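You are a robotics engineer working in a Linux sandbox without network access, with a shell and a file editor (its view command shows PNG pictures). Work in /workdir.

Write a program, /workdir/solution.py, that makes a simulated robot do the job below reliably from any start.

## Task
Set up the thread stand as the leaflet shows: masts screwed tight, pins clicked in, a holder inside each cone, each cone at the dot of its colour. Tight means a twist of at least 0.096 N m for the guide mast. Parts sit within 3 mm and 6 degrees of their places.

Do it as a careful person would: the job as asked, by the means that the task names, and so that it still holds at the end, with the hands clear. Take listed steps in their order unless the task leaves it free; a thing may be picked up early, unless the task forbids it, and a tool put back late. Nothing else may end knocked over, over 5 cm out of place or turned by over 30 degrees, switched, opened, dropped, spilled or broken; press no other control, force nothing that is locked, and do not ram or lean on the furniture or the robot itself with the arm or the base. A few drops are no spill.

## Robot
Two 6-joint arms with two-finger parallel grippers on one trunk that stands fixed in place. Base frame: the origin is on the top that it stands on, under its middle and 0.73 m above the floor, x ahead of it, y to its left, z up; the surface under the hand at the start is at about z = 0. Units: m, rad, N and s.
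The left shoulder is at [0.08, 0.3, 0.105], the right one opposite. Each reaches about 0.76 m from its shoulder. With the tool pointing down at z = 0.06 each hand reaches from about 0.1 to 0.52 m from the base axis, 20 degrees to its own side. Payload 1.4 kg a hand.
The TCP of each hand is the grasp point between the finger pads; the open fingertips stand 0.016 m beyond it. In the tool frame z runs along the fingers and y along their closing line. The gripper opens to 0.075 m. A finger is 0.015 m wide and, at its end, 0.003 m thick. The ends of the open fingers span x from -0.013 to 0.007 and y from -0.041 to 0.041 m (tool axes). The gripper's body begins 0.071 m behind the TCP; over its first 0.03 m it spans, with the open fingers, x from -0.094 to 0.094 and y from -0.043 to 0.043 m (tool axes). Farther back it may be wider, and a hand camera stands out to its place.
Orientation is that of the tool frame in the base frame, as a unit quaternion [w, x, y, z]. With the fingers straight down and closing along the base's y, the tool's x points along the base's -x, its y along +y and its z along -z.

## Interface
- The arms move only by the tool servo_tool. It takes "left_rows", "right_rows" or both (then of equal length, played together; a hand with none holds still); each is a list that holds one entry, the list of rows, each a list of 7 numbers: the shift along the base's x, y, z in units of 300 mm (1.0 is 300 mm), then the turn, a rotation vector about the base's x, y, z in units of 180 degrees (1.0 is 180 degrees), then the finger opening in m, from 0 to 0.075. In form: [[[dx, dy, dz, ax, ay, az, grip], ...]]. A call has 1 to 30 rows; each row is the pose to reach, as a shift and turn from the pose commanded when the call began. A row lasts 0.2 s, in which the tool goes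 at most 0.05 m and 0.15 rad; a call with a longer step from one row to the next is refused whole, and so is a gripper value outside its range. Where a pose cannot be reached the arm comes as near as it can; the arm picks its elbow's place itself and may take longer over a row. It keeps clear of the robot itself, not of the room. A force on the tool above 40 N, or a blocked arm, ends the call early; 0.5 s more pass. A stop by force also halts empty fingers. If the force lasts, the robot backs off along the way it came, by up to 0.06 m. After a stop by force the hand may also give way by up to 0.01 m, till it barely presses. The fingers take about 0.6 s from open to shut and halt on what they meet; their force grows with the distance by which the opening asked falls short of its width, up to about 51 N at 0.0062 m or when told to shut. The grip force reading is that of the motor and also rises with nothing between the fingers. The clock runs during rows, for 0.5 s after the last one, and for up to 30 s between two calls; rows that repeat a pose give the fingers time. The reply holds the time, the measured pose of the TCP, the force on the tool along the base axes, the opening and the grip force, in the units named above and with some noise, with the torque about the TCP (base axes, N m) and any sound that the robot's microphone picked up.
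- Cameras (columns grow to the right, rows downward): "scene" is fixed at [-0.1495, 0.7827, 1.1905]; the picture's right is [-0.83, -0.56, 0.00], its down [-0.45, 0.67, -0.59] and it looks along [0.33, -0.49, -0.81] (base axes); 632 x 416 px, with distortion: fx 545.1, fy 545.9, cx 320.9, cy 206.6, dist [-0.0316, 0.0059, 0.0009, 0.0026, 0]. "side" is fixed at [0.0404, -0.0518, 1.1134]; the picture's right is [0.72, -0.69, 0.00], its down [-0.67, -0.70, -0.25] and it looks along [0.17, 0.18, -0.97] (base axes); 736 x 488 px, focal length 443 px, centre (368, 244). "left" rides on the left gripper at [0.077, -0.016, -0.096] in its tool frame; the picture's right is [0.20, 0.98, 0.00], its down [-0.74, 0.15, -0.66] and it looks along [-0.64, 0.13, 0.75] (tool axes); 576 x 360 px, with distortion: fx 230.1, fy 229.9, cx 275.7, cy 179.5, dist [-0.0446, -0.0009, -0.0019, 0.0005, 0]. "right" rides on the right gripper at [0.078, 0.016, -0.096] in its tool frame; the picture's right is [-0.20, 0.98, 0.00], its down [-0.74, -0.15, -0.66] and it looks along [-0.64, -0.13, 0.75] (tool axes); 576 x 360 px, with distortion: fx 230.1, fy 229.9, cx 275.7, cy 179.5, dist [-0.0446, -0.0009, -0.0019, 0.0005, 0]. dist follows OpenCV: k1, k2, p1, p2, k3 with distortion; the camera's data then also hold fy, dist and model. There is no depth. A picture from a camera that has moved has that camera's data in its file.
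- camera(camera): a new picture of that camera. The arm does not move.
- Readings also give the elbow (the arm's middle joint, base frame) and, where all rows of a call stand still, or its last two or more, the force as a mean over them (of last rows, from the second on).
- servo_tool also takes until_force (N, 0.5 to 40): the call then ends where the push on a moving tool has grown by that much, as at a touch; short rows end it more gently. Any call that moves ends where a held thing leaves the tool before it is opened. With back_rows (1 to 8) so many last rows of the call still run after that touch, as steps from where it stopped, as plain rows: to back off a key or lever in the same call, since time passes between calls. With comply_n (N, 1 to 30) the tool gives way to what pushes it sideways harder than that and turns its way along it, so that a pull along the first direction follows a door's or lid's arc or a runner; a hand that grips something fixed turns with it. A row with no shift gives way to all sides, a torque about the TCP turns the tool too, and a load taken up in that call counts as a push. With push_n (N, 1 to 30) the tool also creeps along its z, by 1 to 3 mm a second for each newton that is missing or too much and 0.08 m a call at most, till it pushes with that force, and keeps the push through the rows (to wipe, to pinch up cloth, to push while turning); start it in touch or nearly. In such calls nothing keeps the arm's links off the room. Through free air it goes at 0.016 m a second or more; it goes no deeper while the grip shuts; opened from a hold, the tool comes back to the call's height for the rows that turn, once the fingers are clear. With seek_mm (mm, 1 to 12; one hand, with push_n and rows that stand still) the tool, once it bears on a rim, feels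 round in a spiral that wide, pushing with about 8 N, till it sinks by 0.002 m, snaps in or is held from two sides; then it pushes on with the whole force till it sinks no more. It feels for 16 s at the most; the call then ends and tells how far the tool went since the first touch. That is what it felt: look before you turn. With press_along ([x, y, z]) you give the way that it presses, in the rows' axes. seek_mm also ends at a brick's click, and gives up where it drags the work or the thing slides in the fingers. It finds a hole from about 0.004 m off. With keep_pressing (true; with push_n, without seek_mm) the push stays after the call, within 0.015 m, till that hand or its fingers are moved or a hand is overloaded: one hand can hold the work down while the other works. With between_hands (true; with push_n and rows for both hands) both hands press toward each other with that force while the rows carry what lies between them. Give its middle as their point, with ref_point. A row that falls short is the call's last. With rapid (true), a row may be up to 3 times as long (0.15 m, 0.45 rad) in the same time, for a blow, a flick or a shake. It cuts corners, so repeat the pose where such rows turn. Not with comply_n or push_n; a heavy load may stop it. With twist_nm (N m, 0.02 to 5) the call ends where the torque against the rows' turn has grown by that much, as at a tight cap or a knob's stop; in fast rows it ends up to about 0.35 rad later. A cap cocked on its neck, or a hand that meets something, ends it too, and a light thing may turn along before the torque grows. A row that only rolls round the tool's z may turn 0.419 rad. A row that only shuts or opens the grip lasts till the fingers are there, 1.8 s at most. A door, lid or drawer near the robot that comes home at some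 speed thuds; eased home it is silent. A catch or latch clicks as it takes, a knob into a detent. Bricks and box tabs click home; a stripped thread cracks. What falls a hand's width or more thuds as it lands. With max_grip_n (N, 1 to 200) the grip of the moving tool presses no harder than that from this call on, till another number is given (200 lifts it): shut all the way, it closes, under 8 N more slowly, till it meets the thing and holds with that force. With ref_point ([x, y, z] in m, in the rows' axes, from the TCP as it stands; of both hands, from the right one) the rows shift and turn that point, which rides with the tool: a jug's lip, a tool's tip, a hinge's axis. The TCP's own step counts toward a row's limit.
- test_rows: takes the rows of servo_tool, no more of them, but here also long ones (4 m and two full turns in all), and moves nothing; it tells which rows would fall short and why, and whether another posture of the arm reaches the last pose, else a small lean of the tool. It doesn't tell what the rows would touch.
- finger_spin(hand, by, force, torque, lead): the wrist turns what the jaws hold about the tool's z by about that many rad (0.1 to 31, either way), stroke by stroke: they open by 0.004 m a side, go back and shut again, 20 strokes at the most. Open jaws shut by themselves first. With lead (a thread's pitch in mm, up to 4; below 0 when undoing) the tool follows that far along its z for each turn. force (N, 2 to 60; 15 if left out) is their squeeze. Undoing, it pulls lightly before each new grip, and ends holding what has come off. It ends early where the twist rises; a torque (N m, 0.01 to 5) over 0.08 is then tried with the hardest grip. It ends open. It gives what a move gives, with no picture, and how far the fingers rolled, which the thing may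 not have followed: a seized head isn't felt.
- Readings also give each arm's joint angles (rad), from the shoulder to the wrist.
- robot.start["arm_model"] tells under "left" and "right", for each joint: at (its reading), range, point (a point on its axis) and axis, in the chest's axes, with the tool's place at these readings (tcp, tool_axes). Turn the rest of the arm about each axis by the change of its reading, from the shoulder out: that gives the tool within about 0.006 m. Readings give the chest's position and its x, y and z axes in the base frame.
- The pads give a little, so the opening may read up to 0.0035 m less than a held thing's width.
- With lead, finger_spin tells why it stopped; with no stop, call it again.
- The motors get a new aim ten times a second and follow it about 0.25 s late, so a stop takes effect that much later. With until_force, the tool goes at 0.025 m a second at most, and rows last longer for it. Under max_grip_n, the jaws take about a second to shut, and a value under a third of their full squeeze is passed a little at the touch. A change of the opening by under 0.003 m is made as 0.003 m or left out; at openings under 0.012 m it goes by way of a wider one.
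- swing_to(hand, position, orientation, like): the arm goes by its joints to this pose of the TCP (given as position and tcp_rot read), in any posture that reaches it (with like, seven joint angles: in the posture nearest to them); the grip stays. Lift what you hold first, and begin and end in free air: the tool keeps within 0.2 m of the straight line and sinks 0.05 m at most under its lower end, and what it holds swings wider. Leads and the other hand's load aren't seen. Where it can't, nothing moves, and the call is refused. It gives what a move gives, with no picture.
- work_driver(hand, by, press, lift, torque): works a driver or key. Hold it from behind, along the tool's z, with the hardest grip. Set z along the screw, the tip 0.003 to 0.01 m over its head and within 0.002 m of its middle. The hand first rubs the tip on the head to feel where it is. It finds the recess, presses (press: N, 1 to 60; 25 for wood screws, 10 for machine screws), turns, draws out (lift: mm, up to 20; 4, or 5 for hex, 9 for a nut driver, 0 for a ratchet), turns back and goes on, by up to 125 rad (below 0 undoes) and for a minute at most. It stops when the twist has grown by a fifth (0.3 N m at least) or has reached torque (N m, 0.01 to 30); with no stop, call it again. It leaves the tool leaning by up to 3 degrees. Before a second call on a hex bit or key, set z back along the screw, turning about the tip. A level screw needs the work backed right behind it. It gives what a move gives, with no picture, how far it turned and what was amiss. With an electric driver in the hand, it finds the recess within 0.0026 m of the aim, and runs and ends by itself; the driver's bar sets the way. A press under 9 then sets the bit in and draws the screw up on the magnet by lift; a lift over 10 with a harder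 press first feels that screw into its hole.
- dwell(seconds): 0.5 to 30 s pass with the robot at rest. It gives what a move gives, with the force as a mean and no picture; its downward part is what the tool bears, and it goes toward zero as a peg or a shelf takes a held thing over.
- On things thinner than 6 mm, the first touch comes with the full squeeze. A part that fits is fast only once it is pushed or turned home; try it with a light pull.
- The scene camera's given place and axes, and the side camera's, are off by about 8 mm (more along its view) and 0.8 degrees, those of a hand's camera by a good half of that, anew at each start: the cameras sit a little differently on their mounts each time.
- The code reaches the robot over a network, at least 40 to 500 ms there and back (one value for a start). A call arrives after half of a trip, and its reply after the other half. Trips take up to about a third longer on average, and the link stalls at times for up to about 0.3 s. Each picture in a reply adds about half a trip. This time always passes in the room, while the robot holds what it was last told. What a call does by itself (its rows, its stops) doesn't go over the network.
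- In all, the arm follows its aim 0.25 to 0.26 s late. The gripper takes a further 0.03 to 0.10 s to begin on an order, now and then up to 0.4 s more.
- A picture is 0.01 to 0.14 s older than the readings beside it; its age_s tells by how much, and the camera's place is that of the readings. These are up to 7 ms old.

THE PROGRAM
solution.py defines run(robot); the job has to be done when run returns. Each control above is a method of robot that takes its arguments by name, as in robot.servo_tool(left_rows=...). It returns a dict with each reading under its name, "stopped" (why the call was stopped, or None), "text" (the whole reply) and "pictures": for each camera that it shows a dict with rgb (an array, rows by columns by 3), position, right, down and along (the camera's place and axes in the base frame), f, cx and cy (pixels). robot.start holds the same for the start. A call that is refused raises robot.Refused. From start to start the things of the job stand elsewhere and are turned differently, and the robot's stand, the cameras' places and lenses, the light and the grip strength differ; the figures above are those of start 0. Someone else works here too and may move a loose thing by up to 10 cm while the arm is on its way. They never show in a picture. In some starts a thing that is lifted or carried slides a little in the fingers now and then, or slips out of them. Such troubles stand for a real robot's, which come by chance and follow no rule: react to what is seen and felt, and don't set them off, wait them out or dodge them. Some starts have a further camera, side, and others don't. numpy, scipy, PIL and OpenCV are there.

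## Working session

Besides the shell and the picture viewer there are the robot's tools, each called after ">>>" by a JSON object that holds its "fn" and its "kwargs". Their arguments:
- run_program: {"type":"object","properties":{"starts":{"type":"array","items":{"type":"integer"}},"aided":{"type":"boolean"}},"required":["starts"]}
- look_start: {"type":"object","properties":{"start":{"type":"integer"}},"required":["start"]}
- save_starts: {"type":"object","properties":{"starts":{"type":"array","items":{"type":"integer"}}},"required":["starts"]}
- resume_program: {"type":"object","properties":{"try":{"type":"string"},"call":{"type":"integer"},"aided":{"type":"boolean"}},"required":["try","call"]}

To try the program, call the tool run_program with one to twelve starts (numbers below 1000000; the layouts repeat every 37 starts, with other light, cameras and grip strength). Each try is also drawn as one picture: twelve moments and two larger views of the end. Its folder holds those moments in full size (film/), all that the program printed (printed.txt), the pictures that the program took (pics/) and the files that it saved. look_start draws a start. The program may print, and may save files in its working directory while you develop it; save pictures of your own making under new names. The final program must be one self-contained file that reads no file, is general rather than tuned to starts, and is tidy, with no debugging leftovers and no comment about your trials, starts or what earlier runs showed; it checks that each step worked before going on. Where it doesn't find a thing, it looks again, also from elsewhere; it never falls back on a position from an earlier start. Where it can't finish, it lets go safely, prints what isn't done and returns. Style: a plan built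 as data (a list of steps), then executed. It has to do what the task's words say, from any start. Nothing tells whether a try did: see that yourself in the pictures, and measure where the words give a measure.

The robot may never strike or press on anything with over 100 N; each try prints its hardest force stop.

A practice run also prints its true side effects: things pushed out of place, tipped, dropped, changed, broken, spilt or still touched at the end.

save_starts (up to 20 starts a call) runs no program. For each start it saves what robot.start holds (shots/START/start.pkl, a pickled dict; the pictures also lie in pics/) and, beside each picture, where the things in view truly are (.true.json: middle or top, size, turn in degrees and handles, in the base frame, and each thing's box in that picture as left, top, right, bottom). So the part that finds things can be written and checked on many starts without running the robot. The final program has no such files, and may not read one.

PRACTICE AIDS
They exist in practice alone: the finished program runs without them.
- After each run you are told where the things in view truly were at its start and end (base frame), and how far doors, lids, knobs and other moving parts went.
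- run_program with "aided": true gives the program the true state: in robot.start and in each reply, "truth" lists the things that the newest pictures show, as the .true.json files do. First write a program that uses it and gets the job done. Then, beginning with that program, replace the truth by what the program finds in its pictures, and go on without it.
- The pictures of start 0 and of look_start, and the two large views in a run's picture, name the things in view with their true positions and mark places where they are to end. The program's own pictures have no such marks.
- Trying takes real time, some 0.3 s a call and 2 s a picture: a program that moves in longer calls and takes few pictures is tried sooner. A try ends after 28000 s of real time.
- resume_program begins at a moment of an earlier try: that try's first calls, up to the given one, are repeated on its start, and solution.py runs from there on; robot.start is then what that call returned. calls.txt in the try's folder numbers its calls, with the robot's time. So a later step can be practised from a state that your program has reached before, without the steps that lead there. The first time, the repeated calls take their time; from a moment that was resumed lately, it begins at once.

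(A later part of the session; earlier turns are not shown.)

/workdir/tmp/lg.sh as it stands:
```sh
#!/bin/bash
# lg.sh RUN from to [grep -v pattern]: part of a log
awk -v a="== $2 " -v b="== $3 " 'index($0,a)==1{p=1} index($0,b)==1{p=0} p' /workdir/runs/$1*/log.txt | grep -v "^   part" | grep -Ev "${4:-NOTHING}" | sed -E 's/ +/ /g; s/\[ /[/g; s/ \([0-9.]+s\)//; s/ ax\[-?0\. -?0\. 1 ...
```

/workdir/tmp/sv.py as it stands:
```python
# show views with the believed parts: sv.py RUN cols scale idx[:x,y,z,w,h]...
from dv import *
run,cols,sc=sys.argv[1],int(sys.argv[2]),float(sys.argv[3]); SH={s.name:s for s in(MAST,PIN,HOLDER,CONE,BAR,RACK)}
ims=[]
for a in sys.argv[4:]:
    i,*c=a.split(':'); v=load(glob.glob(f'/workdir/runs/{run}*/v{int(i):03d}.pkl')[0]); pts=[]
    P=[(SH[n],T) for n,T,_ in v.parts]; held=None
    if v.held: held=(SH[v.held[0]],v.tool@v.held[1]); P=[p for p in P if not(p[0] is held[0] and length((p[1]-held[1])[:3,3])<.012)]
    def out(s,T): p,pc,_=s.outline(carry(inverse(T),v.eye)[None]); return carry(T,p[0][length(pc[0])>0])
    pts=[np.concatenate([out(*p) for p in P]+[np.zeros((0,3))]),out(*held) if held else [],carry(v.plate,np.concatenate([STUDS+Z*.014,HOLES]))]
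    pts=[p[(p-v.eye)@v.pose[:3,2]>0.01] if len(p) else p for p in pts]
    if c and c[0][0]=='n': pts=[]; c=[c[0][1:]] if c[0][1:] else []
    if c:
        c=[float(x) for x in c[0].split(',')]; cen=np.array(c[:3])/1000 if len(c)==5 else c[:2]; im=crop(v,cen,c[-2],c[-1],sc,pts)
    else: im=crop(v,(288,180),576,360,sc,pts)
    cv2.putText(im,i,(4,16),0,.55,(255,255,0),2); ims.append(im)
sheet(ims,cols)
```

```bash
cd /workdir && tmp/lg.sh 031_start13 8 9 "settle|peck foot" | head -70; tmp/lg.sh 031_start13 8 9 | grep "peck foot" | head -12
```

```text
== 8 put a holder on its pin (1 of 5) call 384 t868 real 1069 cpu 53
 first_leg -> left lean -10 at [0. -0. 20.] to [285.7 232. 27. ] goal
 [384 t868] inspect holder[271.2 -159.8 9. ] s0.69
 v64 l t887 eye [178 -45 167] doubt 2>1.7 plate 23/23 mat 207/232 
 refind -> True holder[271. -159.9 9. ] s0.69
 inspect -> 1 holder[271. -159.9 9. ] s1.00
 first_leg -> left lean -10 at [0. -0. 20.] to [285.6 232.3 27. ] goal
 [389 t887] pick left holder[271. -159.9 9. ] s1.00
 v65 l t896 eye [333 -132 180] doubt 2>1.7 plate 58/78 mat 165/167 
 watch -> holder[270.1 -159.1 9. ] s1.00
 v66 l t898 eye [337 -137 146] doubt 2>1.7 plate 38/48 mat 140/143 
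 watch -> holder[270.1 -159.1 9. ] s1.00
 close -> w 23.9 of 20.3
 pick -> foot[-6.1 0. 21.6] ax[18.9 -0. -98.2] w23.9
 [398 t902] put left
 [399 t908] regard foot[-6.1 0. 21.6] ax[18.9 -0. -98.2] w23.9
 v67 l t908 eye [257 298 232] doubt 2>1.6 plate 74/78 mat 178/185 
 regard -> foot[-8.8 -0.2 22.8] ax[21.4 1.3 -97.7] w23.9
 glide foot [-19.5 145.4 2.8] aim [-12.9 138. -2. ] F [0.4, -1.9, 10.2]
 glide foot [-19.8 145.1 2.4] aim [-13.7 138.6 -2. ] F [-1.0, -3.4, 13.4]
 glide foot [-19.9 144.7 2.3] aim [-12.6 137.1 -2. ] F [-1.0, -1.6, 16.2]
 glide foot [-3.8 152.9 37.6] aim [-13.9 132.5 -2. ] F [0.2, -5.7, 29.4]
 glide foot [-2.8 153.3 36.9] aim [-14.7 133.2 -2. ] F [-1.2, -5.3, 32.3]
 glide foot [-2.3 153.7 36.4] aim [-13.6 131.6 -2. ] F [-3.3, -3.1, 31.8]
 glide foot [-19. 141.2 4.3] aim [-14. 135.6 -2. ] F [-0.1, -0.7, 10.0]
 glide foot [-19. 141.6 3.8] aim [-14.8 136.2 -2. ] F [1.1, -3.8, 14.0]
 glide foot [-19.2 141.3 3.6] aim [-13.8 134.6 -2. ] F [0.1, -1.0, 16.2]
 glide foot [-17.5 142.1 4.3] aim [-12.1 135.6 -2. ] F [0.0, -2.2, 9.4]
 glide foot [-18.5 140.4 3.9] aim [-12.9 136.2 -2. ] F [1.4, -0.8, 13.3]
 glide foot [-18. 141.6 3.8] aim [-11.9 134.6 -2. ] F [-1.8, -1.5, 16.3]
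 glide foot [-15.4 142.2 4.4] aim [-10.4 135.8 -2. ] F [0.0, -0.2, 8.7]
 glide foot [-15.5 141.8 3.7] aim [-11.2 136.4 -2. ] F [0.5, -2.6, 14.4]
 glide foot [-16.3 140.7 3.4] aim [-10.1 134.9 -2. ] F [0.6, 1.2, 15.3]
 glide foot [-10.2 142.7 4.3] aim [-6.5 137.4 -2. ] F [0.1, -2.2, 10.5]
 glide foot [-10.7 142.1 3.7] aim [-7.3 138. -2. ] F [0.2, -1.2, 12.3]
 glide foot [-10.9 141.7 3.5] aim [-6.2 136.4 -2. ] F [-2.0, -0.4, 15.0]
 glide foot [-16.7 122.1 -2.7] aim [-10.9 128.5 -2. ] F [-1.9, -4.1, 8.6]
 put -> off [-4.6 -14. -2.7] -2.7] [-1.5 1.3 -0.1]
 [435 t972] release off [-4.6 -14. -2.7]
 v68 l t976 eye [256 282 190] doubt 2>1.5 plate 55/68 mat 141/142 
 refind -> False holder[285.7 232.3 27. ] s1.00
 [439 t976] inspect holder[285.7 232.3 27. ] s1.00
 v69 l t978 eye [232 279 234] doubt 1>1.4 plate 86/110 mat 161/170 
 refind -> False holder[285.8 232.3 27. ] s1.00
 v70 l t984 eye [265 72 179] doubt 2>1.6 plate 73/89 mat 165/189 
 refind -> False holder[285.8 232.3 27. ] s1.00
 v71 l t988 eye [149 214 151] doubt 2>1.5 plate 99/127 mat 113/178 
 refind -> False holder[285.8 232.1 27. ] s1.00
 [445 t988] lose holder[285.8 232.1 27. ] s1.00
 inspect -> 0 holder[285.8 232.1 27. ] s1.00
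!!! put a holder on its pin (1 of 5): the holder is not in its seat
 [445 t988] add holder[278.6 215.1 27. ] s0.74
 first_leg -> left lean -10 at [0. 0. 20.] to [285.8 232.1 27. ] goal
 [445 t988] inspect holder[278.6 215.1 27. ] s0.74
 v72 l t992 eye [244 102 202] doubt 1>1.6 plate 68/68 mat 165/184 
 refind -> True holder[278.9 215.7 27. ] s0.74
 inspect -> 1 holder[278.9 215.7 27. ] s1.00
 first_leg -> left lean -10 at [0. 0. 20.] to [285.8 232.2 27. ] goal
 [447 t992] pick left holder[278.9 215.7 27. ] s1.00
 v73 l t999 eye [251 278 192] doubt 1>1.5 plate 58/76 mat 133/137 
 watch -> holder[278.9 215.7 27. ] s1.00
 v74 l t1001 eye [254 285 162] doubt 1>1.5 plate 52/71 mat 115/118 
 watch -> holder[278.9 215.7 27. ] s1.00
 close -> w 22.9 of 20.3
 pick -> foot[-4.4 0. 23.4] ax[17. 0. -98.5] w22.9
 [456 t1006] put left
 [457 t1009] regard foot[-4.4 0. 23.4] ax[17. 0. -98.5] w22.9
 v75 l t1009 eye [258 300 230] doubt 1>1.5 plate 76/80 mat 178/185 
 regard -> foot[-5.1 -0.5 22. ] ax[21.2 3.1 -97.7] w22.9
!!! put a holder on its pin (1 of 5): the holder does not find its seat
 peck foot [-12.9 138. 51.5] aim [-11.9 136. 50.5] F [0.1, -0.5, 5.2]
 peck foot [-14.1 133. 48. ] aim [-11.3 134.7 50.5] F [0.6, 0.6, 3.9]
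 peck foot [-14.7 135.5 45.6] aim [-10.3 135.7 48. ] F [0.9, 0.1, 3.1]
 peck foot [-13.4 135.5 44.8] aim [-8.8 135.7 48. ] F [0.5, 1.4, 3.4]
 peck foot [-11.9 135.7 44.9] aim [-7.9 135.9 48. ] F [-0.7, 0.1, 2.4]
 peck foot [-8. 137.3 44.8] aim [-7.4 137.4 48. ] F [-0.7, 0.1, 2.2]
 peck foot [-9.3 143.6 59.1] aim [-8.9 133.9 48. ] F [3.1, -3.1, 13.5]
 peck foot [-9.5 138.2 58.7] aim [-9.5 130.7 48. ] F [3.0, -3.5, 14.9]
 peck foot [-13.4 132.9 58. ] aim [-10.1 130.7 53.2] F [1.4, -2.3, 10.3]
 peck foot [-11.4 133.2 57.3] aim [-8.6 131.5 53.2] F [1.6, -3.9, 10.4]
 peck foot [-9.8 133.9 57.9] aim [-8.2 133.2 52.5] F [-0.2, -2.1, 10.7]
 peck foot [-10.1 143.8 59.6] aim [-9.9 138.3 52.4] F [1.4, -3.9, 12.0]
```

```bash
cd /workdir/tmp; python3 sv.py 031_start13 4 2.4 65:280,160,180,190 66:280,160,180,190 67:280,160,180,190 67:n280,160,180,190 68:280,160,180,190 74:280,160,180,190 75:280,160,180,190 75:n280,160,180,190
```

```text
(no output)
```

View /workdir/tmp/m.png

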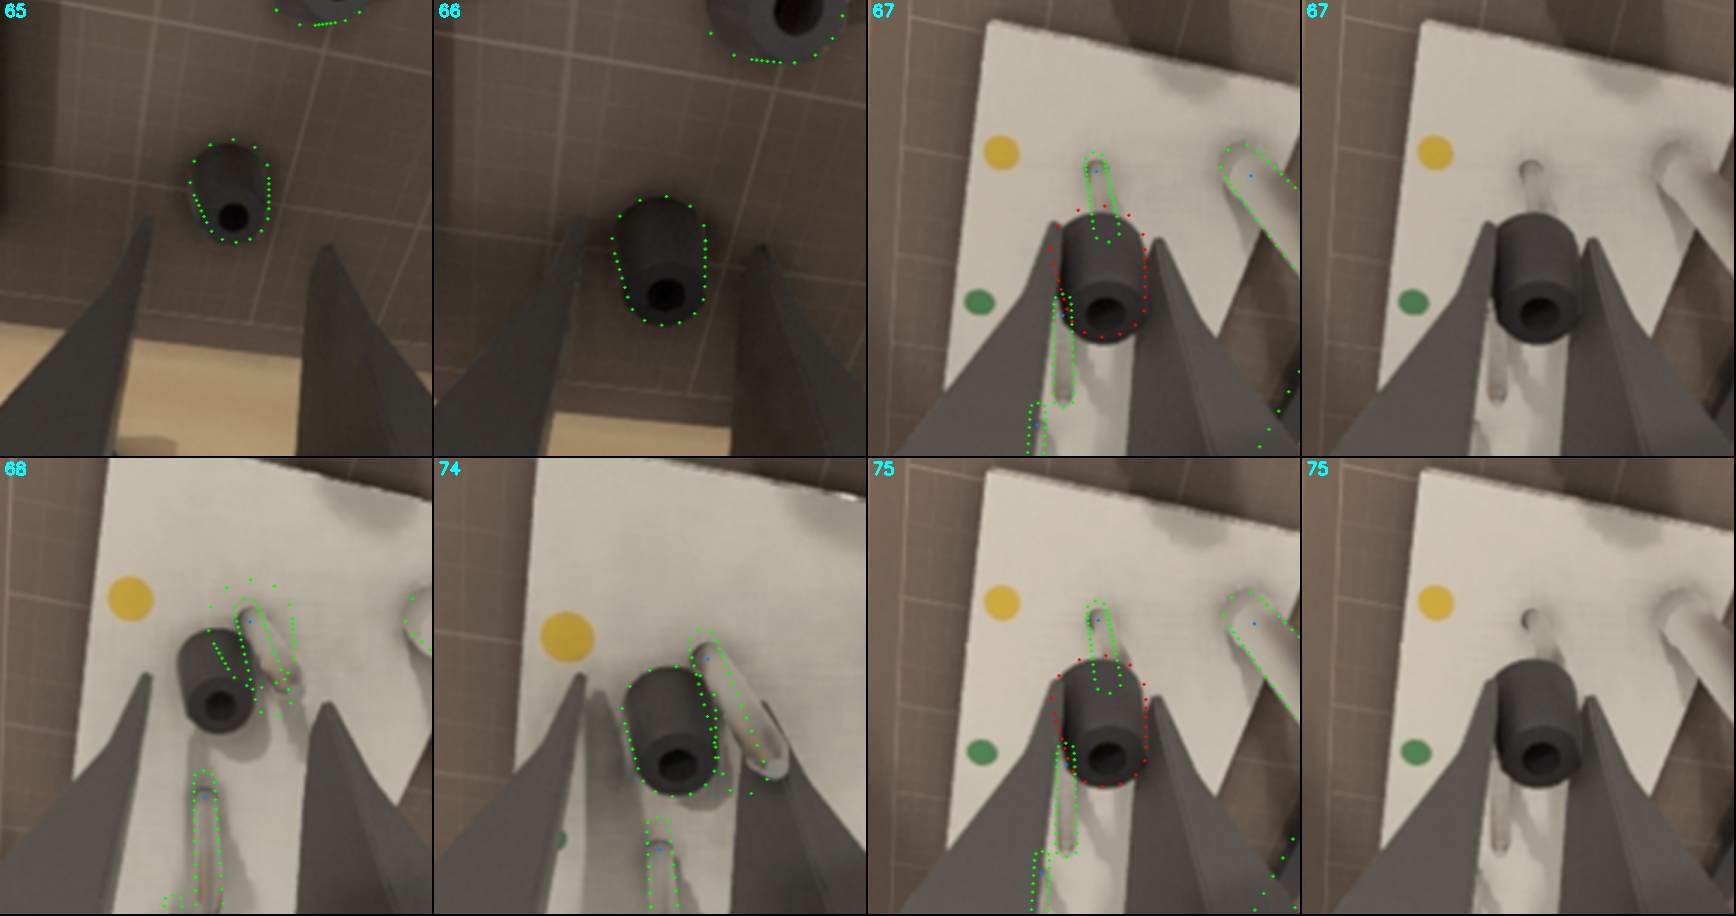

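```bash
cd /workdir; tmp/lg.sh 031_start13 3 9 | grep -E "^ v[0-9]+|^==|release|put ->" | cut -c1-50 | tr '\n' ';'; cd tmp; python3 sv.py 031_start13 4 3.2 51:286,232,50,130,130 54:286,232,50,130,130 57:286,232,50,130,130 69:286,232,50,130,130 70:286,232,50,130,130 71:286,232,50,130,130 72:286,232,50,130,130 78:286,232,50,130,130
```

```text
== 3 click a pin in (1 of 5) call 262 t686 real 78; v49 l t696 eye [385 18 111] doubt 5>5.0 plate 0/0; v50 l t698 eye [397 -4 82] doubt 5>4.4 plate 1/1 ; v51 l t715 eye [157 180 110] doubt 5>2.2 plate 12; put -> off [0.8 -0.3 1.8] 1.8] [-0. -0.2 -0.2]; [284 t721] release off [-1.4 -0.3 -6.7];== 4 click a pin in (2 of 5) call 287 t725 real 83; v52 r t737 eye [384 -269 153] doubt 4>2.5 plate 9; v53 r t739 eye [392 -256 117] doubt 3>2.6 plate 2; v54 r t751 eye [211 85 151] doubt 2>1.7 plate 116; put -> off [-1. -0. 1.9] 1.9] [0.3 -0.1 0.1]; [309 t762] release off [-1.4 -0.6 -5.4];== 5 click a pin in (3 of 5) call 312 t766 real 90; v55 r t770 eye [395 -302 166] doubt 2>2.4 plate 6; v56 r t772 eye [397 -293 132] doubt 2>2.4 plate 2; v57 r t784 eye [234 -1 152] doubt 2>1.5 plate 110; put -> off [0.4 0.5 1.9] 1.9] [0.3 -0.1 -0.3]; [330 t791] release off [-0.2 -0.3 -5. ];== 6 click a pin in (4 of 5) call 333 t794 real 94; v58 r t799 eye [421 -345 181] doubt 2>2.4 plate 5; v59 r t801 eye [423 -336 141] doubt 2>2.5 plate 3; v60 r t814 eye [206 -26 171] doubt 2>1.1 plate 20; put -> off [0.7 0.6 1. ] 1. ] [-0. -0.1 0.1]; [355 t827] release off [0.5 0.2 -5.9];== 7 click a pin in (5 of 5) call 358 t830 real 10; v61 r t837 eye [465 -378 189] doubt 2>2.4 plate 0; v62 r t839 eye [465 -380 152] doubt 2>2.5 plate 0; v63 r t853 eye [322 -97 183] doubt 2>1.5 plate 11; put -> off [1.1 0.2 0.5] 0.5] [-0.3 0.2 -0.4]; [381 t865] release off [-0.1 0.3 -4.9];==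 8 put a holder on its pin (1 of 5) call 384 t86; v64 l t887 eye [178 -45 167] doubt 2>1.7 plate 23; v65 l t896 eye [333 -132 180] doubt 2>1.7 plate 5; v66 l t898 eye [337 -137 146] doubt 2>1.7 plate 3; v67 l t908 eye [257 298 232] doubt 2>1.6 plate 74; put -> off [-4.6 -14. -2.7] -2.7] [-1.5 1.3 -0.1]; [435 t972] release off [-4.6 -14. -2.7]; v68 l t976 eye [256 282 190] doubt 2>1.5 plate 55; v69 l t978 eye [232 279 234] doubt 1>1.4 plate 86; v70 l t984 eye [265 72 179] doubt 2>1.6 plate 73/; v71 l t988 eye [149 214 151] doubt 2>1.5 plate 99; v72 l t992 eye [244 102 202] doubt 1>1.6 plate 68; v73 l t999 eye [251 278 192] doubt 1>1.5 plate 58; v74 l t1001 eye [254 285 162] doubt 1>1.5 plate 5; v75 l t1009 eye [258 300 230] doubt 1>1.5 plate 7; v76 l t1062 eye [253 296 231] doubt 1>1.5 plate 7; v77 l t1115 eye [252 297 231] doubt 1>1.5 plate 6; put -> off [0.6 1.1 1.3] 1.3] [0. 0.6 -0.2]; [523 t1138] release off [0.6 1.1 1.3]; v78 l t1141 eye [255 289 191] doubt 1>1.5 plate 4;
```

View /workdir/tmp/m.png

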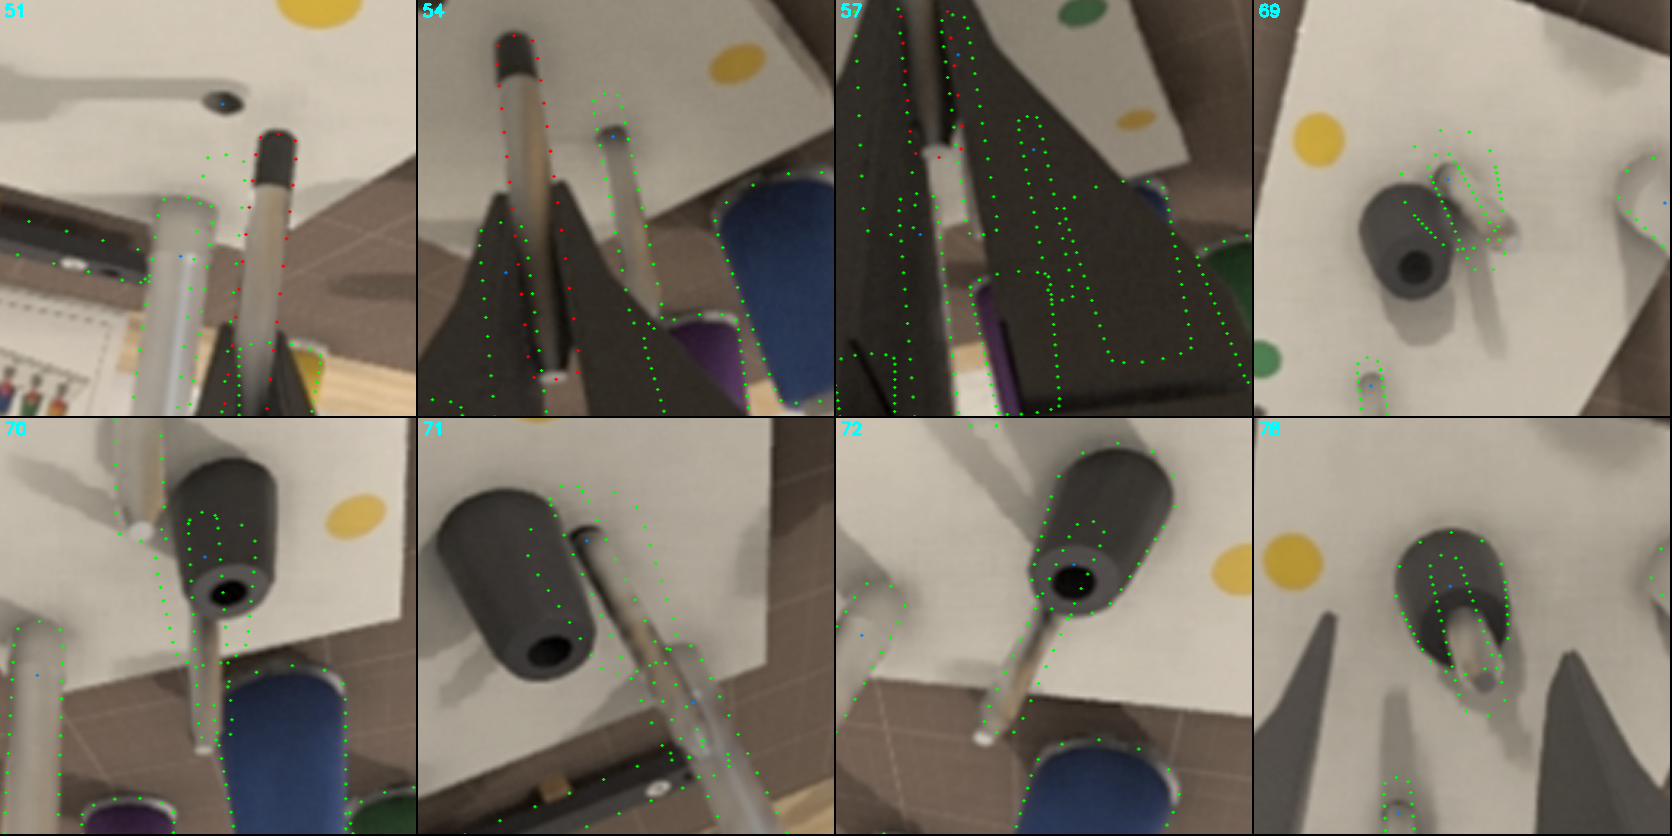

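```bash
cd /workdir/tmp; python3 sv.py 031_start13 4 7 67:286,232,40,60,60 67:n286,232,40,60,60 60:286,232,55,60,60 63:286,232,55,60,60 54:n286,232,50,60,60 75:n286,232,40,60,60 76:n286,232,40,60,60 77:n286,232,40,60,60; cd ..;  tmp/lg.sh 031_start13 8 9 | grep -E "peck foot|glide|regard ->" | tail -n 22 | cut -c1-75
```

```text
 peck foot [-8.1 137.6 55.5] aim [-6.2 132.4 50.2] F [2.4, -3.7, 12.6]
 peck foot [-12.5 140.4 56.4] aim [-9.1 135.4 50. ] F [1.6, -0.6, 11.7]
 peck foot [-10.2 136.3 55.4] aim [-6.5 131.9 50. ] F [2.9, -3.0, 12.4]
 peck foot [-10.6 130.8 54.7] aim [-8.1 126.9 50. ] F [3.3, -3.9, 11.4]
 peck foot [-12.2 143.4 56.2] aim [-12.3 136.5 49.9] F [0.8, -4.0, 10.6]
 peck foot [-16.1 140.5 56. ] aim [-13.4 136.5 49.9] F [1.4, -2.8, 11.3]
 peck foot [-16.5 136.2 55.2] aim [-13.8 131.8 50.5] F [3.2, -3.5, 12.3]
 peck foot [-9.3 142.1 55.9] aim [-9.3 135.2 50.5] F [1.2, -3.4, 11.8]
 peck foot [-12. 138.1 55.5] aim [-10.2 135.2 50.4] F [1.8, -3.3, 11.4]
 peck foot [-10.3 135.3 55.3] aim [-7.6 131.5 50. ] F [1.4, -3.2, 11.9]
 regard -> foot[-5.3 -0.6 21.9] ax[21.2 3.8 -97.7] w22.9
 peck foot [-11. 140.7 55.8] aim [-11.9 136. 50.5] F [2.0, -2.6, 11.5]
 peck foot [-13.7 137.7 55.6] aim [-12.2 134.1 50.5] F [2.5, -2.6, 11.9]
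 peck foot [-12.9 135.9 55.4] aim [-11.3 132.9 50.3] F [2.5, -2.3, 11.4]
 peck foot [-12. 136.9 55.8] aim [-10.1 132.8 50.1] F [0.2, -3.7, 11.5]
 peck foot [-12.9 134. 55.4] aim [-9.9 131.2 50.1] F [1.1, -1.9, 10.5]
 peck foot [-8.5 135.8 55.4] aim [-8.4 132.1 49.9] F [0.9, -4.4, 12.5]
 peck foot [-13.4 134.3 55.5] aim [-9.5 131.2 49.9] F [2.2, -2.6, 11.5]
 peck foot [-9. 135.8 55.3] aim [-8.1 131.2 49.9] F [2.3, -4.6, 12.8]
 peck foot [-12.4 133.9 55.6] aim [-9. 130.4 49.9] F [1.7, -2.4, 10.8]
 peck foot [-10.4 139.1 46. ] aim [-8.2 135.2 50. ] F [0.2, -0.6, 3.1]
 glide foot [-11.3 137.1 1.3] aim [-9.2 137.6 -2. ] F [0.7, -2.4, 9.7]
```

View /workdir/tmp/m.png

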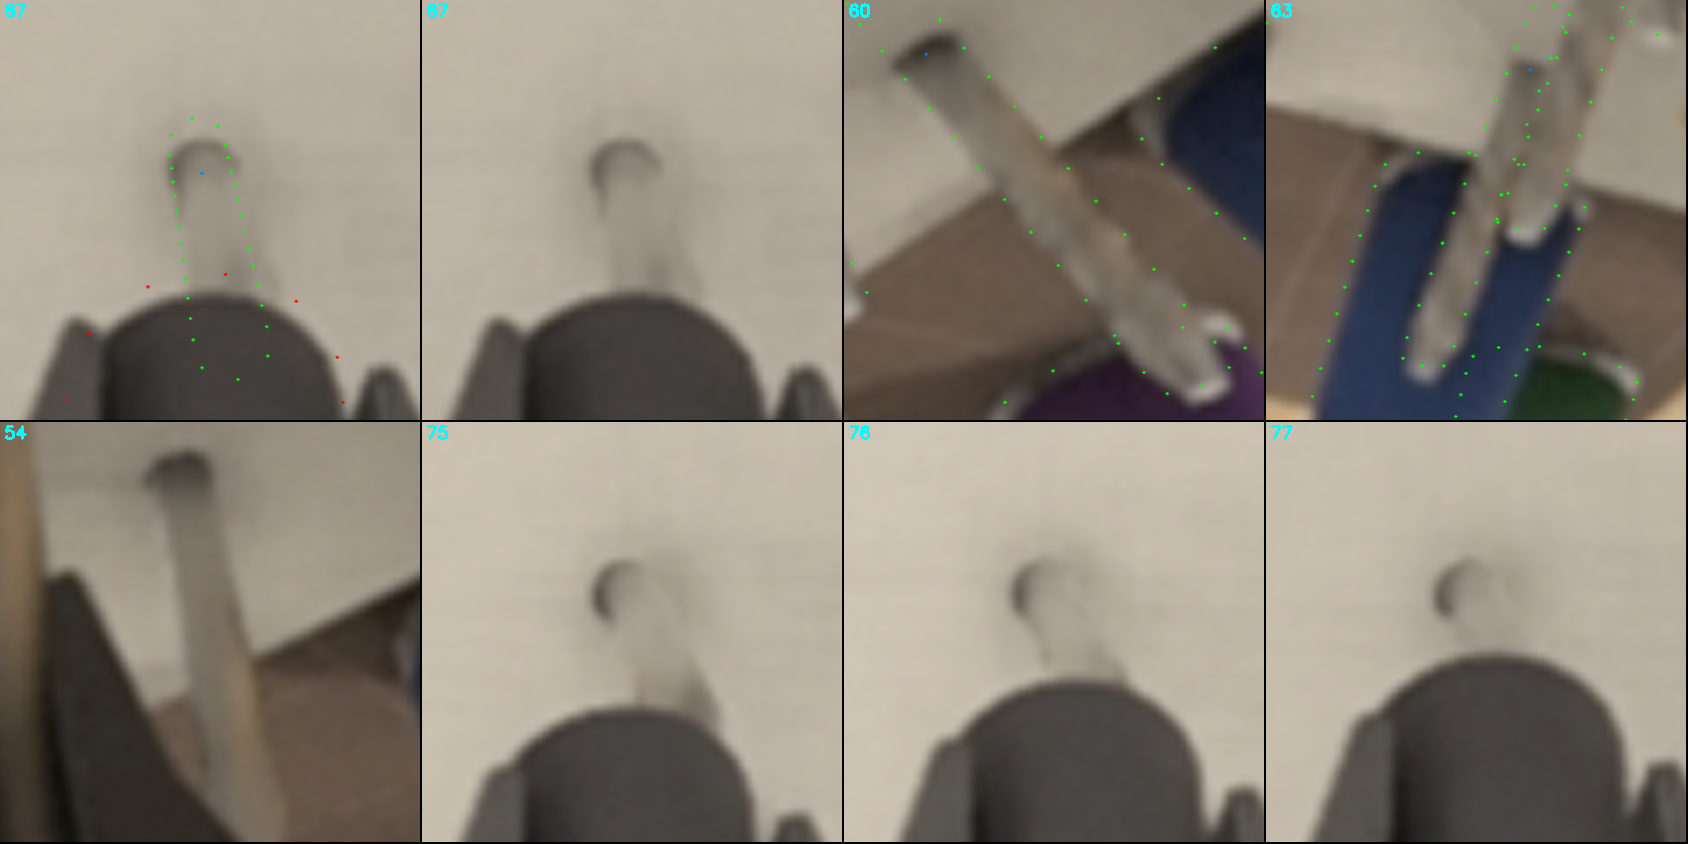

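```bash
cd /workdir; tmp/lg.sh 031_start25 8 18 | grep -E "^==|peck foot|glide|regard|first_leg|close|!|refind.*False" | awk '/first_leg/{l=$0;next} /close/{print l,$0;next} {print}' | cut -c1-100; tmp/lg.sh 031_start13 9 12 | grep -E "^==|peck foot|glide|regard|first_leg|close|!|refind.*False|lose|add" | awk '/first_leg/{l=$0;next} /close/{print l,$0;next} {print}' | cut -c1-100
```

```text
== 8 put a holder on its pin (1 of 5) call 397 t879 real 1103 cpu 46
 first_leg -> left lean -20 at [0. -0. 20.] to [287.7 281.7 27. ] goal  close -> w 22.7 of 20.3
 [412 t925] regard foot[-10.2 0. 25.9] ax[34. 0. -94.1] w22.7
 regard -> foot[-11.8 -0.1 27.3] ax[41.5 0.3 -91. ] w22.7
 peck foot [-12.9 136.4 49.2] aim [-11.9 136. 50.5] F [-0.3, 1.2, 2.8]
 glide foot [-12.4 136.6 -1.1] aim [-12.9 136.4 -2. ] F [-0.1, -0.6, 1.5]
 refind -> False holder[287.6 281.6 27. ] s1.00
== 9 put a holder on its pin (2 of 5) call 421 t937 real 1156 cpu 49
 first_leg -> left lean 0 at [0. 0. 20.] to [285.5 213.7 27. ] goal  close -> w 23.0 of 20.3
 [431 t960] regard foot[-2.8 0. 26.7] ax[0.4 0. -100. ] w23.0
 regard -> foot[-2.3 -0.1 26.7] ax[0.4 0.1 -100. ] w23.0
 peck foot [-13.7 65.7 50. ] aim [-11.9 68. 50.5] F [1.2, 0.3, 2.2]
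 glide foot [-12.5 66.5 -1.4] aim [-13.7 65.7 -2. ] F [0.2, 0.4, 3.9]
== 10 put a holder on its pin (3 of 5) call 438 t968 real 1189 cpu 51
 first_leg -> left lean 20 at [0. 0. 20.] to [283.4 145.5 27. ] goal  close -> w 23.2 of 20.3
 [449 t988] regard foot[2.5 0. 22.2] ax[-32.7 0. -94.5] w23.2
 regard -> foot[1.6 0. 20.1] ax[-32.7 -0. -94.5] w23.2
 peck foot [-9.6 -1.8 54.7] aim [-11.9 0. 50.5] F [1.9, -1.5, 7.6]
 peck foot [-14.7 0.6 49.7] aim [-13.1 1. 50.5] F [0.6, 0.9, 3.0]
 glide foot [-18.1 2.4 -0.9] aim [-15.2 1. -2. ] F [0.9, 0.3, 7.2]
== 11 put a holder on its pin (4 of 5) call 457 t997 real 1241 cpu 53
 first_leg -> right lean 10 at [0. 0. 20.] to [281.3 77.3 27. ] goal  close -> w 23.0 of 20.3
 [472 t1027] regard foot[0.1 0. 23.8] ax[-17.6 -0. -98.4] w22.7
 regard -> foot[2. -0.2 26.1] ax[-31. 0.9 -95.1] w22.7
 peck foot [-12.9 -66.2 53.2] aim [-11.9 -68. 50.5] F [2.8, 6.8, 5.2]
 glide foot [-12. -66.1 -0.1] aim [-12.9 -66.2 -2. ] F [0.9, -0.3, 2.3]
== 12 put a holder on its pin (5 of 5) call 479 t1035 real 1290 cpu 55
 first_leg -> right lean 10 at [0. -0. 20.] to [279.1 9.7 27. ] goal  close -> w 23.2 of 20.3
 [491 t1056] regard foot[1.2 0. 23.6] ax[-18.6 -0. -98.3] w23.2
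 regard -> foot[2.2 -0.2 26.1] ax[-23. 0.8 -97.3] w23.2
 peck foot [-15.1 -135.7 53.5] aim [-11.9 -136. 50.5] F [3.2, 4.2, 5.1]
 glide foot [-5.9 -125. 47.7] aim [-15.1 -135.7 -2. ] F [-2.2, -3.9, 24.8]
 glide foot [-13.2 -133.9 -2.5] aim [-15.9 -135.1 -2. ] F [1.7, 0.6, 6.6]
== 13 put a cone at its dot (1 of 5) call 499 t1066 real 1344 cpu 57
 first_leg -> left lean 34 at [0. 0. 60.] to [279.4 9.7 27. ] goal  close -> w 37.5 of 36.5
 [512 t1096] regard foot[30.5 0. 53.2] ax[-55.8 -0. -83. ] w37.5
 regard -> foot[30.2 0.8 53.1] ax[-55.5 0.6 -83.2] w37.5
 peck foot [-11.5 -135.3 52.1] aim [-11.9 -136. 50.5] F [1.0, -4.1, 2.2]
 glide foot [-10.3 -136.2 0.5] aim [-11.5 -135.3 -2. ] F [0.4, 0.3, 2.3]
== 14 put a cone at its dot (2 of 5) call 519 t1104 real 1395 cpu 59
 first_leg -> left lean 18 at [-0. 0. 60.] to [281.5 77.7 27. ] goal  close -> w 37.8 of 36.5
 [530 t1128] regard foot[15.6 0. 59.4] ax[-32.5 -0. -94.6] w37.8
 regard -> foot[14.6 1.2 59.7] ax[-31.6 -2. -94.9] w37.8
 peck foot [-13.3 -68.7 50.4] aim [-11.9 -68. 50.5] F [4.4, -2.6, 1.2]
 glide foot [-8.5 -72.5 26.8] aim [-13.3 -68.7 -2. ] F [-0.7, 2.2, 19.1]
 glide foot [-12.9 -68.7 0.3] aim [-14.1 -68.2 -2. ] F [0.8, 1.5, 7.1]
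== 15 put a cone at its dot (3 of 5) call 538 t1138 real 1445 cpu 61
 refind -> False cone[269.3 429. 9. ] hue-142 s0.70
 first_leg -> left lean 18 at [-0. 0. 60.] to [283.5 145.6 27. ] goal  close -> w 38.1 of 36.5
 [550 t1163] regard foot[17.1 0. 59.7] ax[-30.9 -0. -95.1] w38.1
 regard -> foot[14.9 0.7 60.4] ax[-29.9 -0.5 -95.4] w38.1
 peck foot [-10.9 -1.3 50.9] aim [-11.9 0. 50.5] F [3.2, -2.6, 1.3]
 glide foot [-10.2 -1.1 0.1] aim [-10.9 -1.3 -2. ] F [1.3, 0.7, 3.8]
== 16 put a cone at its dot (4 of 5) call 557 t1171 real 1490 cpu 63
 first_leg -> left lean 18 at [0. 0. 60.] to [285.7 213.6 27. ] goal  close -> w 37.8 of 36.5
 [569 t1193] regard foot[15.3 0. 61.1] ax[-32. -0. -94.8] w37.8
 regard -> foot[13.1 0.7 61.8] ax[-29.3 -0.7 -95.6] w37.8
 peck foot [-10.7 68.6 50. ] aim [-11.9 68. 50.5] F [4.4, -0.6, 2.0]
 glide foot [-12.6 66.8 0.6] aim [-10.7 68.6 -2. ] F [2.7, -1.4, 7.3]
== 17 put a cone at its dot (5 of 5) call 576 t1201 real 1531 cpu 65
 first_leg -> left lean 34 at [0. -0. 60.] to [287.6 281.6 27. ] goal  close -> w 37.5 of 36.5
 [588 t1222] regard foot[32. 0. 53.2] ax[-56.9 0. -82.2] w37.5
 regard -> foot[29.5 0.8 53.8] ax[-52.1 -0.2 -85.4] w37.5
 peck foot [-13.2 136.8 51.7] aim [-11.9 136. 50.5] F [3.4, 1.0, 1.9]
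 glide foot [-10.4 136.9 0.5] aim [-13.2 136.8 -2. ] F [1.4, -1.8, 2.7]
== 9 put a holder on its pin (2 of 5) call 527 t1141 real 1565 cpu 59
 first_leg -> right lean 30 at [0. 0. 20.] to [287. 164.2 27. ] goal  close -> w 23.6 of 20.3
 [540 t1176] regard foot[6.7 0. 19.7] ax[-50. -0. -86.6] w23.6
 regard -> foot[7.2 -0.2 21.4] ax[-48.6 0.1 -87.4] w23.6
 peck foot [-11.1 68.3 51.1] aim [-11.9 68. 50.5] F [3.1, 6.0, 1.6]
 glide foot [-11.8 69.4 -0.2] aim [-11.1 68.3 -2. ] F [0.4, 0.1, 2.7]
== 10 put a holder on its pin (3 of 5) call 547 t1184 real 1610 cpu 61
 first_leg -> right lean 20 at [-0. 0. 20.] to [288.3 96.4 27. ] goal  close -> w 23.9 of 20.3
 [557 t1204] regard foot[2.8 0. 19.9] ax[-33.9 -0. -94.1] w23.9
 regard -> foot[3.7 -0.3 22.5] ax[-33.6 0.3 -94.2] w23.9
 peck foot [-12. 2. 54.1] aim [-11.9 -0. 50.5] F [2.7, 7.4, 5.6]
 peck foot [-10.9 -1.4 53.8] aim [-12.1 -1.5 50.5] F [2.7, 6.8, 4.4]
 glide foot [-4.6 8.4 43.5] aim [-10.9 -1.8 -2. ] F [-1.6, -3.0, 19.4]
 glide foot [-4.4 8.2 42.6] aim [-11.7 -1.1 -2. ] F [-3.4, -7.6, 19.9]
 glide foot [-4.4 8.2 41.9] aim [-10.6 -2.7 -2. ] F [-2.3, -5.5, 23.2]
 peck foot [-12.2 -3.4 44. ] aim [-13.4 -1. 48.6] F [2.6, 6.3, 2.3]
 glide foot [-17.5 -8.7 3.7] aim [-12.4 -3.7 -2. ] F [1.9, 1.7, 10.2]
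 glide foot [-17.1 -9.1 2.9] aim [-13.2 -3. -2. ] F [1.4, 1.6, 12.8]
 glide foot [-17.2 -9.2 2.5] aim [-12.2 -4.6 -2. ] F [-0.2, 1.3, 15.5]
 peck foot [-13.5 -2.4 44.8] aim [-13.7 0.4 48.3] F [4.5, 5.7, 2.2]
 glide foot [-18.8 -8. 3.7] aim [-13.9 -2.1 -2. ] F [0.6, 1.7, 9.6]
 glide foot [-18.6 -8.5 2.9] aim [-14.7 -1.5 -2. ] F [1.2, 0.5, 13.5]
 glide foot [-18.6 -8.7 2.6] aim [-13.7 -3. -2. ] F [0.1, 2.1, 15.8]
 peck foot [-14.1 0.8 50.3] aim [-13.2 1.5 48. ] F [1.4, 3.4, 1.9]
 glide foot [-19. -7.6 3.3] aim [-14.3 1.6 -2. ] F [1.2, 1.6, 11.5]
 glide foot [-19.1 -8. 2.8] aim [-15.1 2.2 -2. ] F [0.7, 0.6, 12.6]
 glide foot [-19.3 -8.2 2.3] aim [-14. 0.6 -2. ] F [0.8, 0.3, 15.2]
 peck foot [-11.4 1.5 48.3] aim [-10.3 2.1 48. ] F [1.9, 3.9, 2.1]
 glide foot [-5.1 8.8 43.6] aim [-11.4 2. -2. ] F [-1.4, -4.6, 20.7]
 glide foot [-4.8 9.2 42.8] aim [-12.2 2.7 -2. ] F [-2.6, -4.7, 21.1]
 glide foot [-2.2 7.8 39.9] aim [-11.1 1.1 -2. ] F [-4.5, -7.2, 22.1]
 peck foot [-8.2 1.2 47.3] aim [-8.7 1.9 48. ] F [4.4, 6.2, 4.9]
 glide foot [-4.1 8.3 43. ] aim [-7.9 1.7 -2. ] F [-1.8, -2.7, 20.2]
 glide foot [-4.1 8.9 42.4] aim [-8.7 2.3 -2. ] F [-2.5, -5.2, 21.5]
 glide foot [-1.9 7.6 40.6] aim [-7.7 0.8 -2. ] F [-2.2, -4.9, 24.5]
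 peck foot [-11.3 -1.3 46.6] aim [-12.1 0.4 48. ] F [4.5, 6.7, 3.2]
 glide foot [-17.8 -9.1 2.5] aim [-11.3 -0.8 -2. ] F [1.3, 1.7, 10.4]
 glide foot [-17.3 -9.4 2.1] aim [-12.1 -0.2 -2. ] F [1.1, 1.3, 13.8]
 glide foot [-16.8 -9.9 1.6] aim [-11. -1.8 -2. ] F [-0.1, 1.8, 15.8]
 refind -> False holder[288.2 96.4 27. ] s1.00
 refind -> False holder[288.3 96.4 27. ] s1.00
 refind -> False holder[288.2 96.3 27. ] s1.00
 refind -> False holder[288.2 96.3 27. ] s1.00
 [598 t1278] lose holder[288.2 96.3 27. ] s1.00
!!! put a holder on its pin (3 of 5): the holder is not in its seat
 [598 t1278] add holder[289.7 71.7 39.9] ax[-41. -90. -14.] s0.43
!!! put a holder on its pin (3 of 5): something is no longer where it was
 first_leg -> right lean 10 at [0. 0. 20.] to [288.3 96.5 27. ] goal  close -> w 23.2 of 20.3
 [628 t1349] regard foot[0.9 0. 24.1] ax[-17.4 0. -98.5] w23.2
 regard -> foot[-0.1 -0.2 24.1] ax[-17.1 -0.1 -98.5] w23.2
 peck foot [-10.1 -0.6 56.1] aim [-11.9 -0. 50.5] F [4.3, 7.8, 5.8]
 peck foot [-14.6 1.3 55.7] aim [-13.1 0.5 50.5] F [4.1, 6.6, 6.7]
 peck foot [-11.1 -2.4 55.8] aim [-12. -0.1 50.5] F [3.6, 6.7, 6.9]
 peck foot [-14.5 -0. 55.4] aim [-12.2 1.6 50.3] F [5.0, 6.3, 6.5]
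 peck foot [-11.1 -0.8 55.4] aim [-10.9 2.4 50.2] F [3.8, 6.7, 7.1]
 peck foot [-13.8 1.8 55.1] aim [-11.1 3.7 49.9] F [5.5, 7.8, 6.4]
 peck foot [-10.2 1.1 54.8] aim [-9.7 3.9 49.9] F [3.3, 7.0, 7.5]
 peck foot [-13.1 2.8 54.8] aim [-10.3 5.2 49.6] F [4.8, 7.1, 5.5]
 peck foot [-11.6 -0.8 54.7] aim [-11.7 -0.2 49.3] F [2.9, 8.4, 7.2]
 peck foot [-14.6 -1.7 55. ] aim [-12.7 -1.3 49.3] F [4.0, 6.8, 7.7]
 peck foot [-9.8 2.6 43.4] aim [-9. 4.6 49.3] F [3.6, 6.3, 2.6]
 glide foot [-12.5 -0. -0.3] aim [-9.2 3.2 -2. ] F [2.9, 7.5, 4.2]
 refind -> False holder[288.3 96.3 27. ] s1.00
== 11 put a holder on its pin (4 of 5) call 647 t1380 real 1925 cpu 84
!!! put a holder on its pin (4 of 5): something is no longer where it was
 refind -> False holder[283.7 73.7 39.9] ax[-40. -91. -14.] s1.00
 first_leg -> right lean -92 at [-7. 0. 16.8] to [273.4 -159.4 21.9] stop  close -> w 22.6 of 21.2
 [676 t1456] regard foot[-19.7 0. 11.6] ax[100. -0. 2.3] w22.6
 regard -> foot[-19.7 0.7 11.4] ax[100. 0.3 2.5] w22.6
 glide foot [-33.9 -256.6 -5.4] aim [-31.7 -255.5 -7.1] F [2.7, 2.9, 6.7]
 first_leg -> left lean 66 at [-6.4 0. 19.8] to [443.9 289.6 13.8] stop  close -> w 22.9 of 20.3
 [696 t1512] regard foot[13.3 0. 17.3] ax[-91.3 0. -40.7] w22.9
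 regard -> foot[11.8 0. 16.6] ax[-90.3 0.1 -43. ] w22.9
 glide foot [141.8 192.3 -12.1] aim [147.1 190.2 -15.2] F [0.3, -3.4, 9.4]
 first_leg -> left lean 0 at [0. 0. 20.] to [289.6 28.6 27. ] goal  close -> w 23.6 of 20.3
 [711 t1539] regard foot[-2.4 0. 21.4] ax[-0.3 0. -100. ] w23.6
 regard -> foot[-1.9 -0.3 21.5] ax[-0.4 0.7 -100. ] w23.6
 peck foot [-11.4 -67.8 49.5] aim [-11.9 -68. 50.5] F [0.0, 0.9, 2.5]
 glide foot [-12.6 -68.6 -0.2] aim [-11.4 -67.8 -2. ] F [1.1, -1.6, 6.8]
```

```bash
cd /workdir; A=$(tmp/lg.sh 031_start25 8 13 | grep -A1 "regard foot" | grep -oE "v[0-9]+ " | tr -d 'v'); B=$(tmp/lg.sh 031_start13 9 12 | grep -A1 "regard foot" | grep -oE "v[0-9]+ " | tr -d 'v'); echo $A / $B; cd tmp; python3 sv.py 031_start25 5 4.2 $(for i in $A; do echo $i:285,180,80,90; done); cp m.png m1.png;  python3 sv.py 031_start13 5 4.2 $(for i in $B; do echo $i:275,180,80,90; done | head -5); python3 -c "
import cv2,numpy as np; cv2.imwrite('m.png',np.vstack([cv2.imread('m1.png'),cv2.imread('m.png')]))"
```

```text
70 76 81 86 91 / 82 87 103 117 122 126
```

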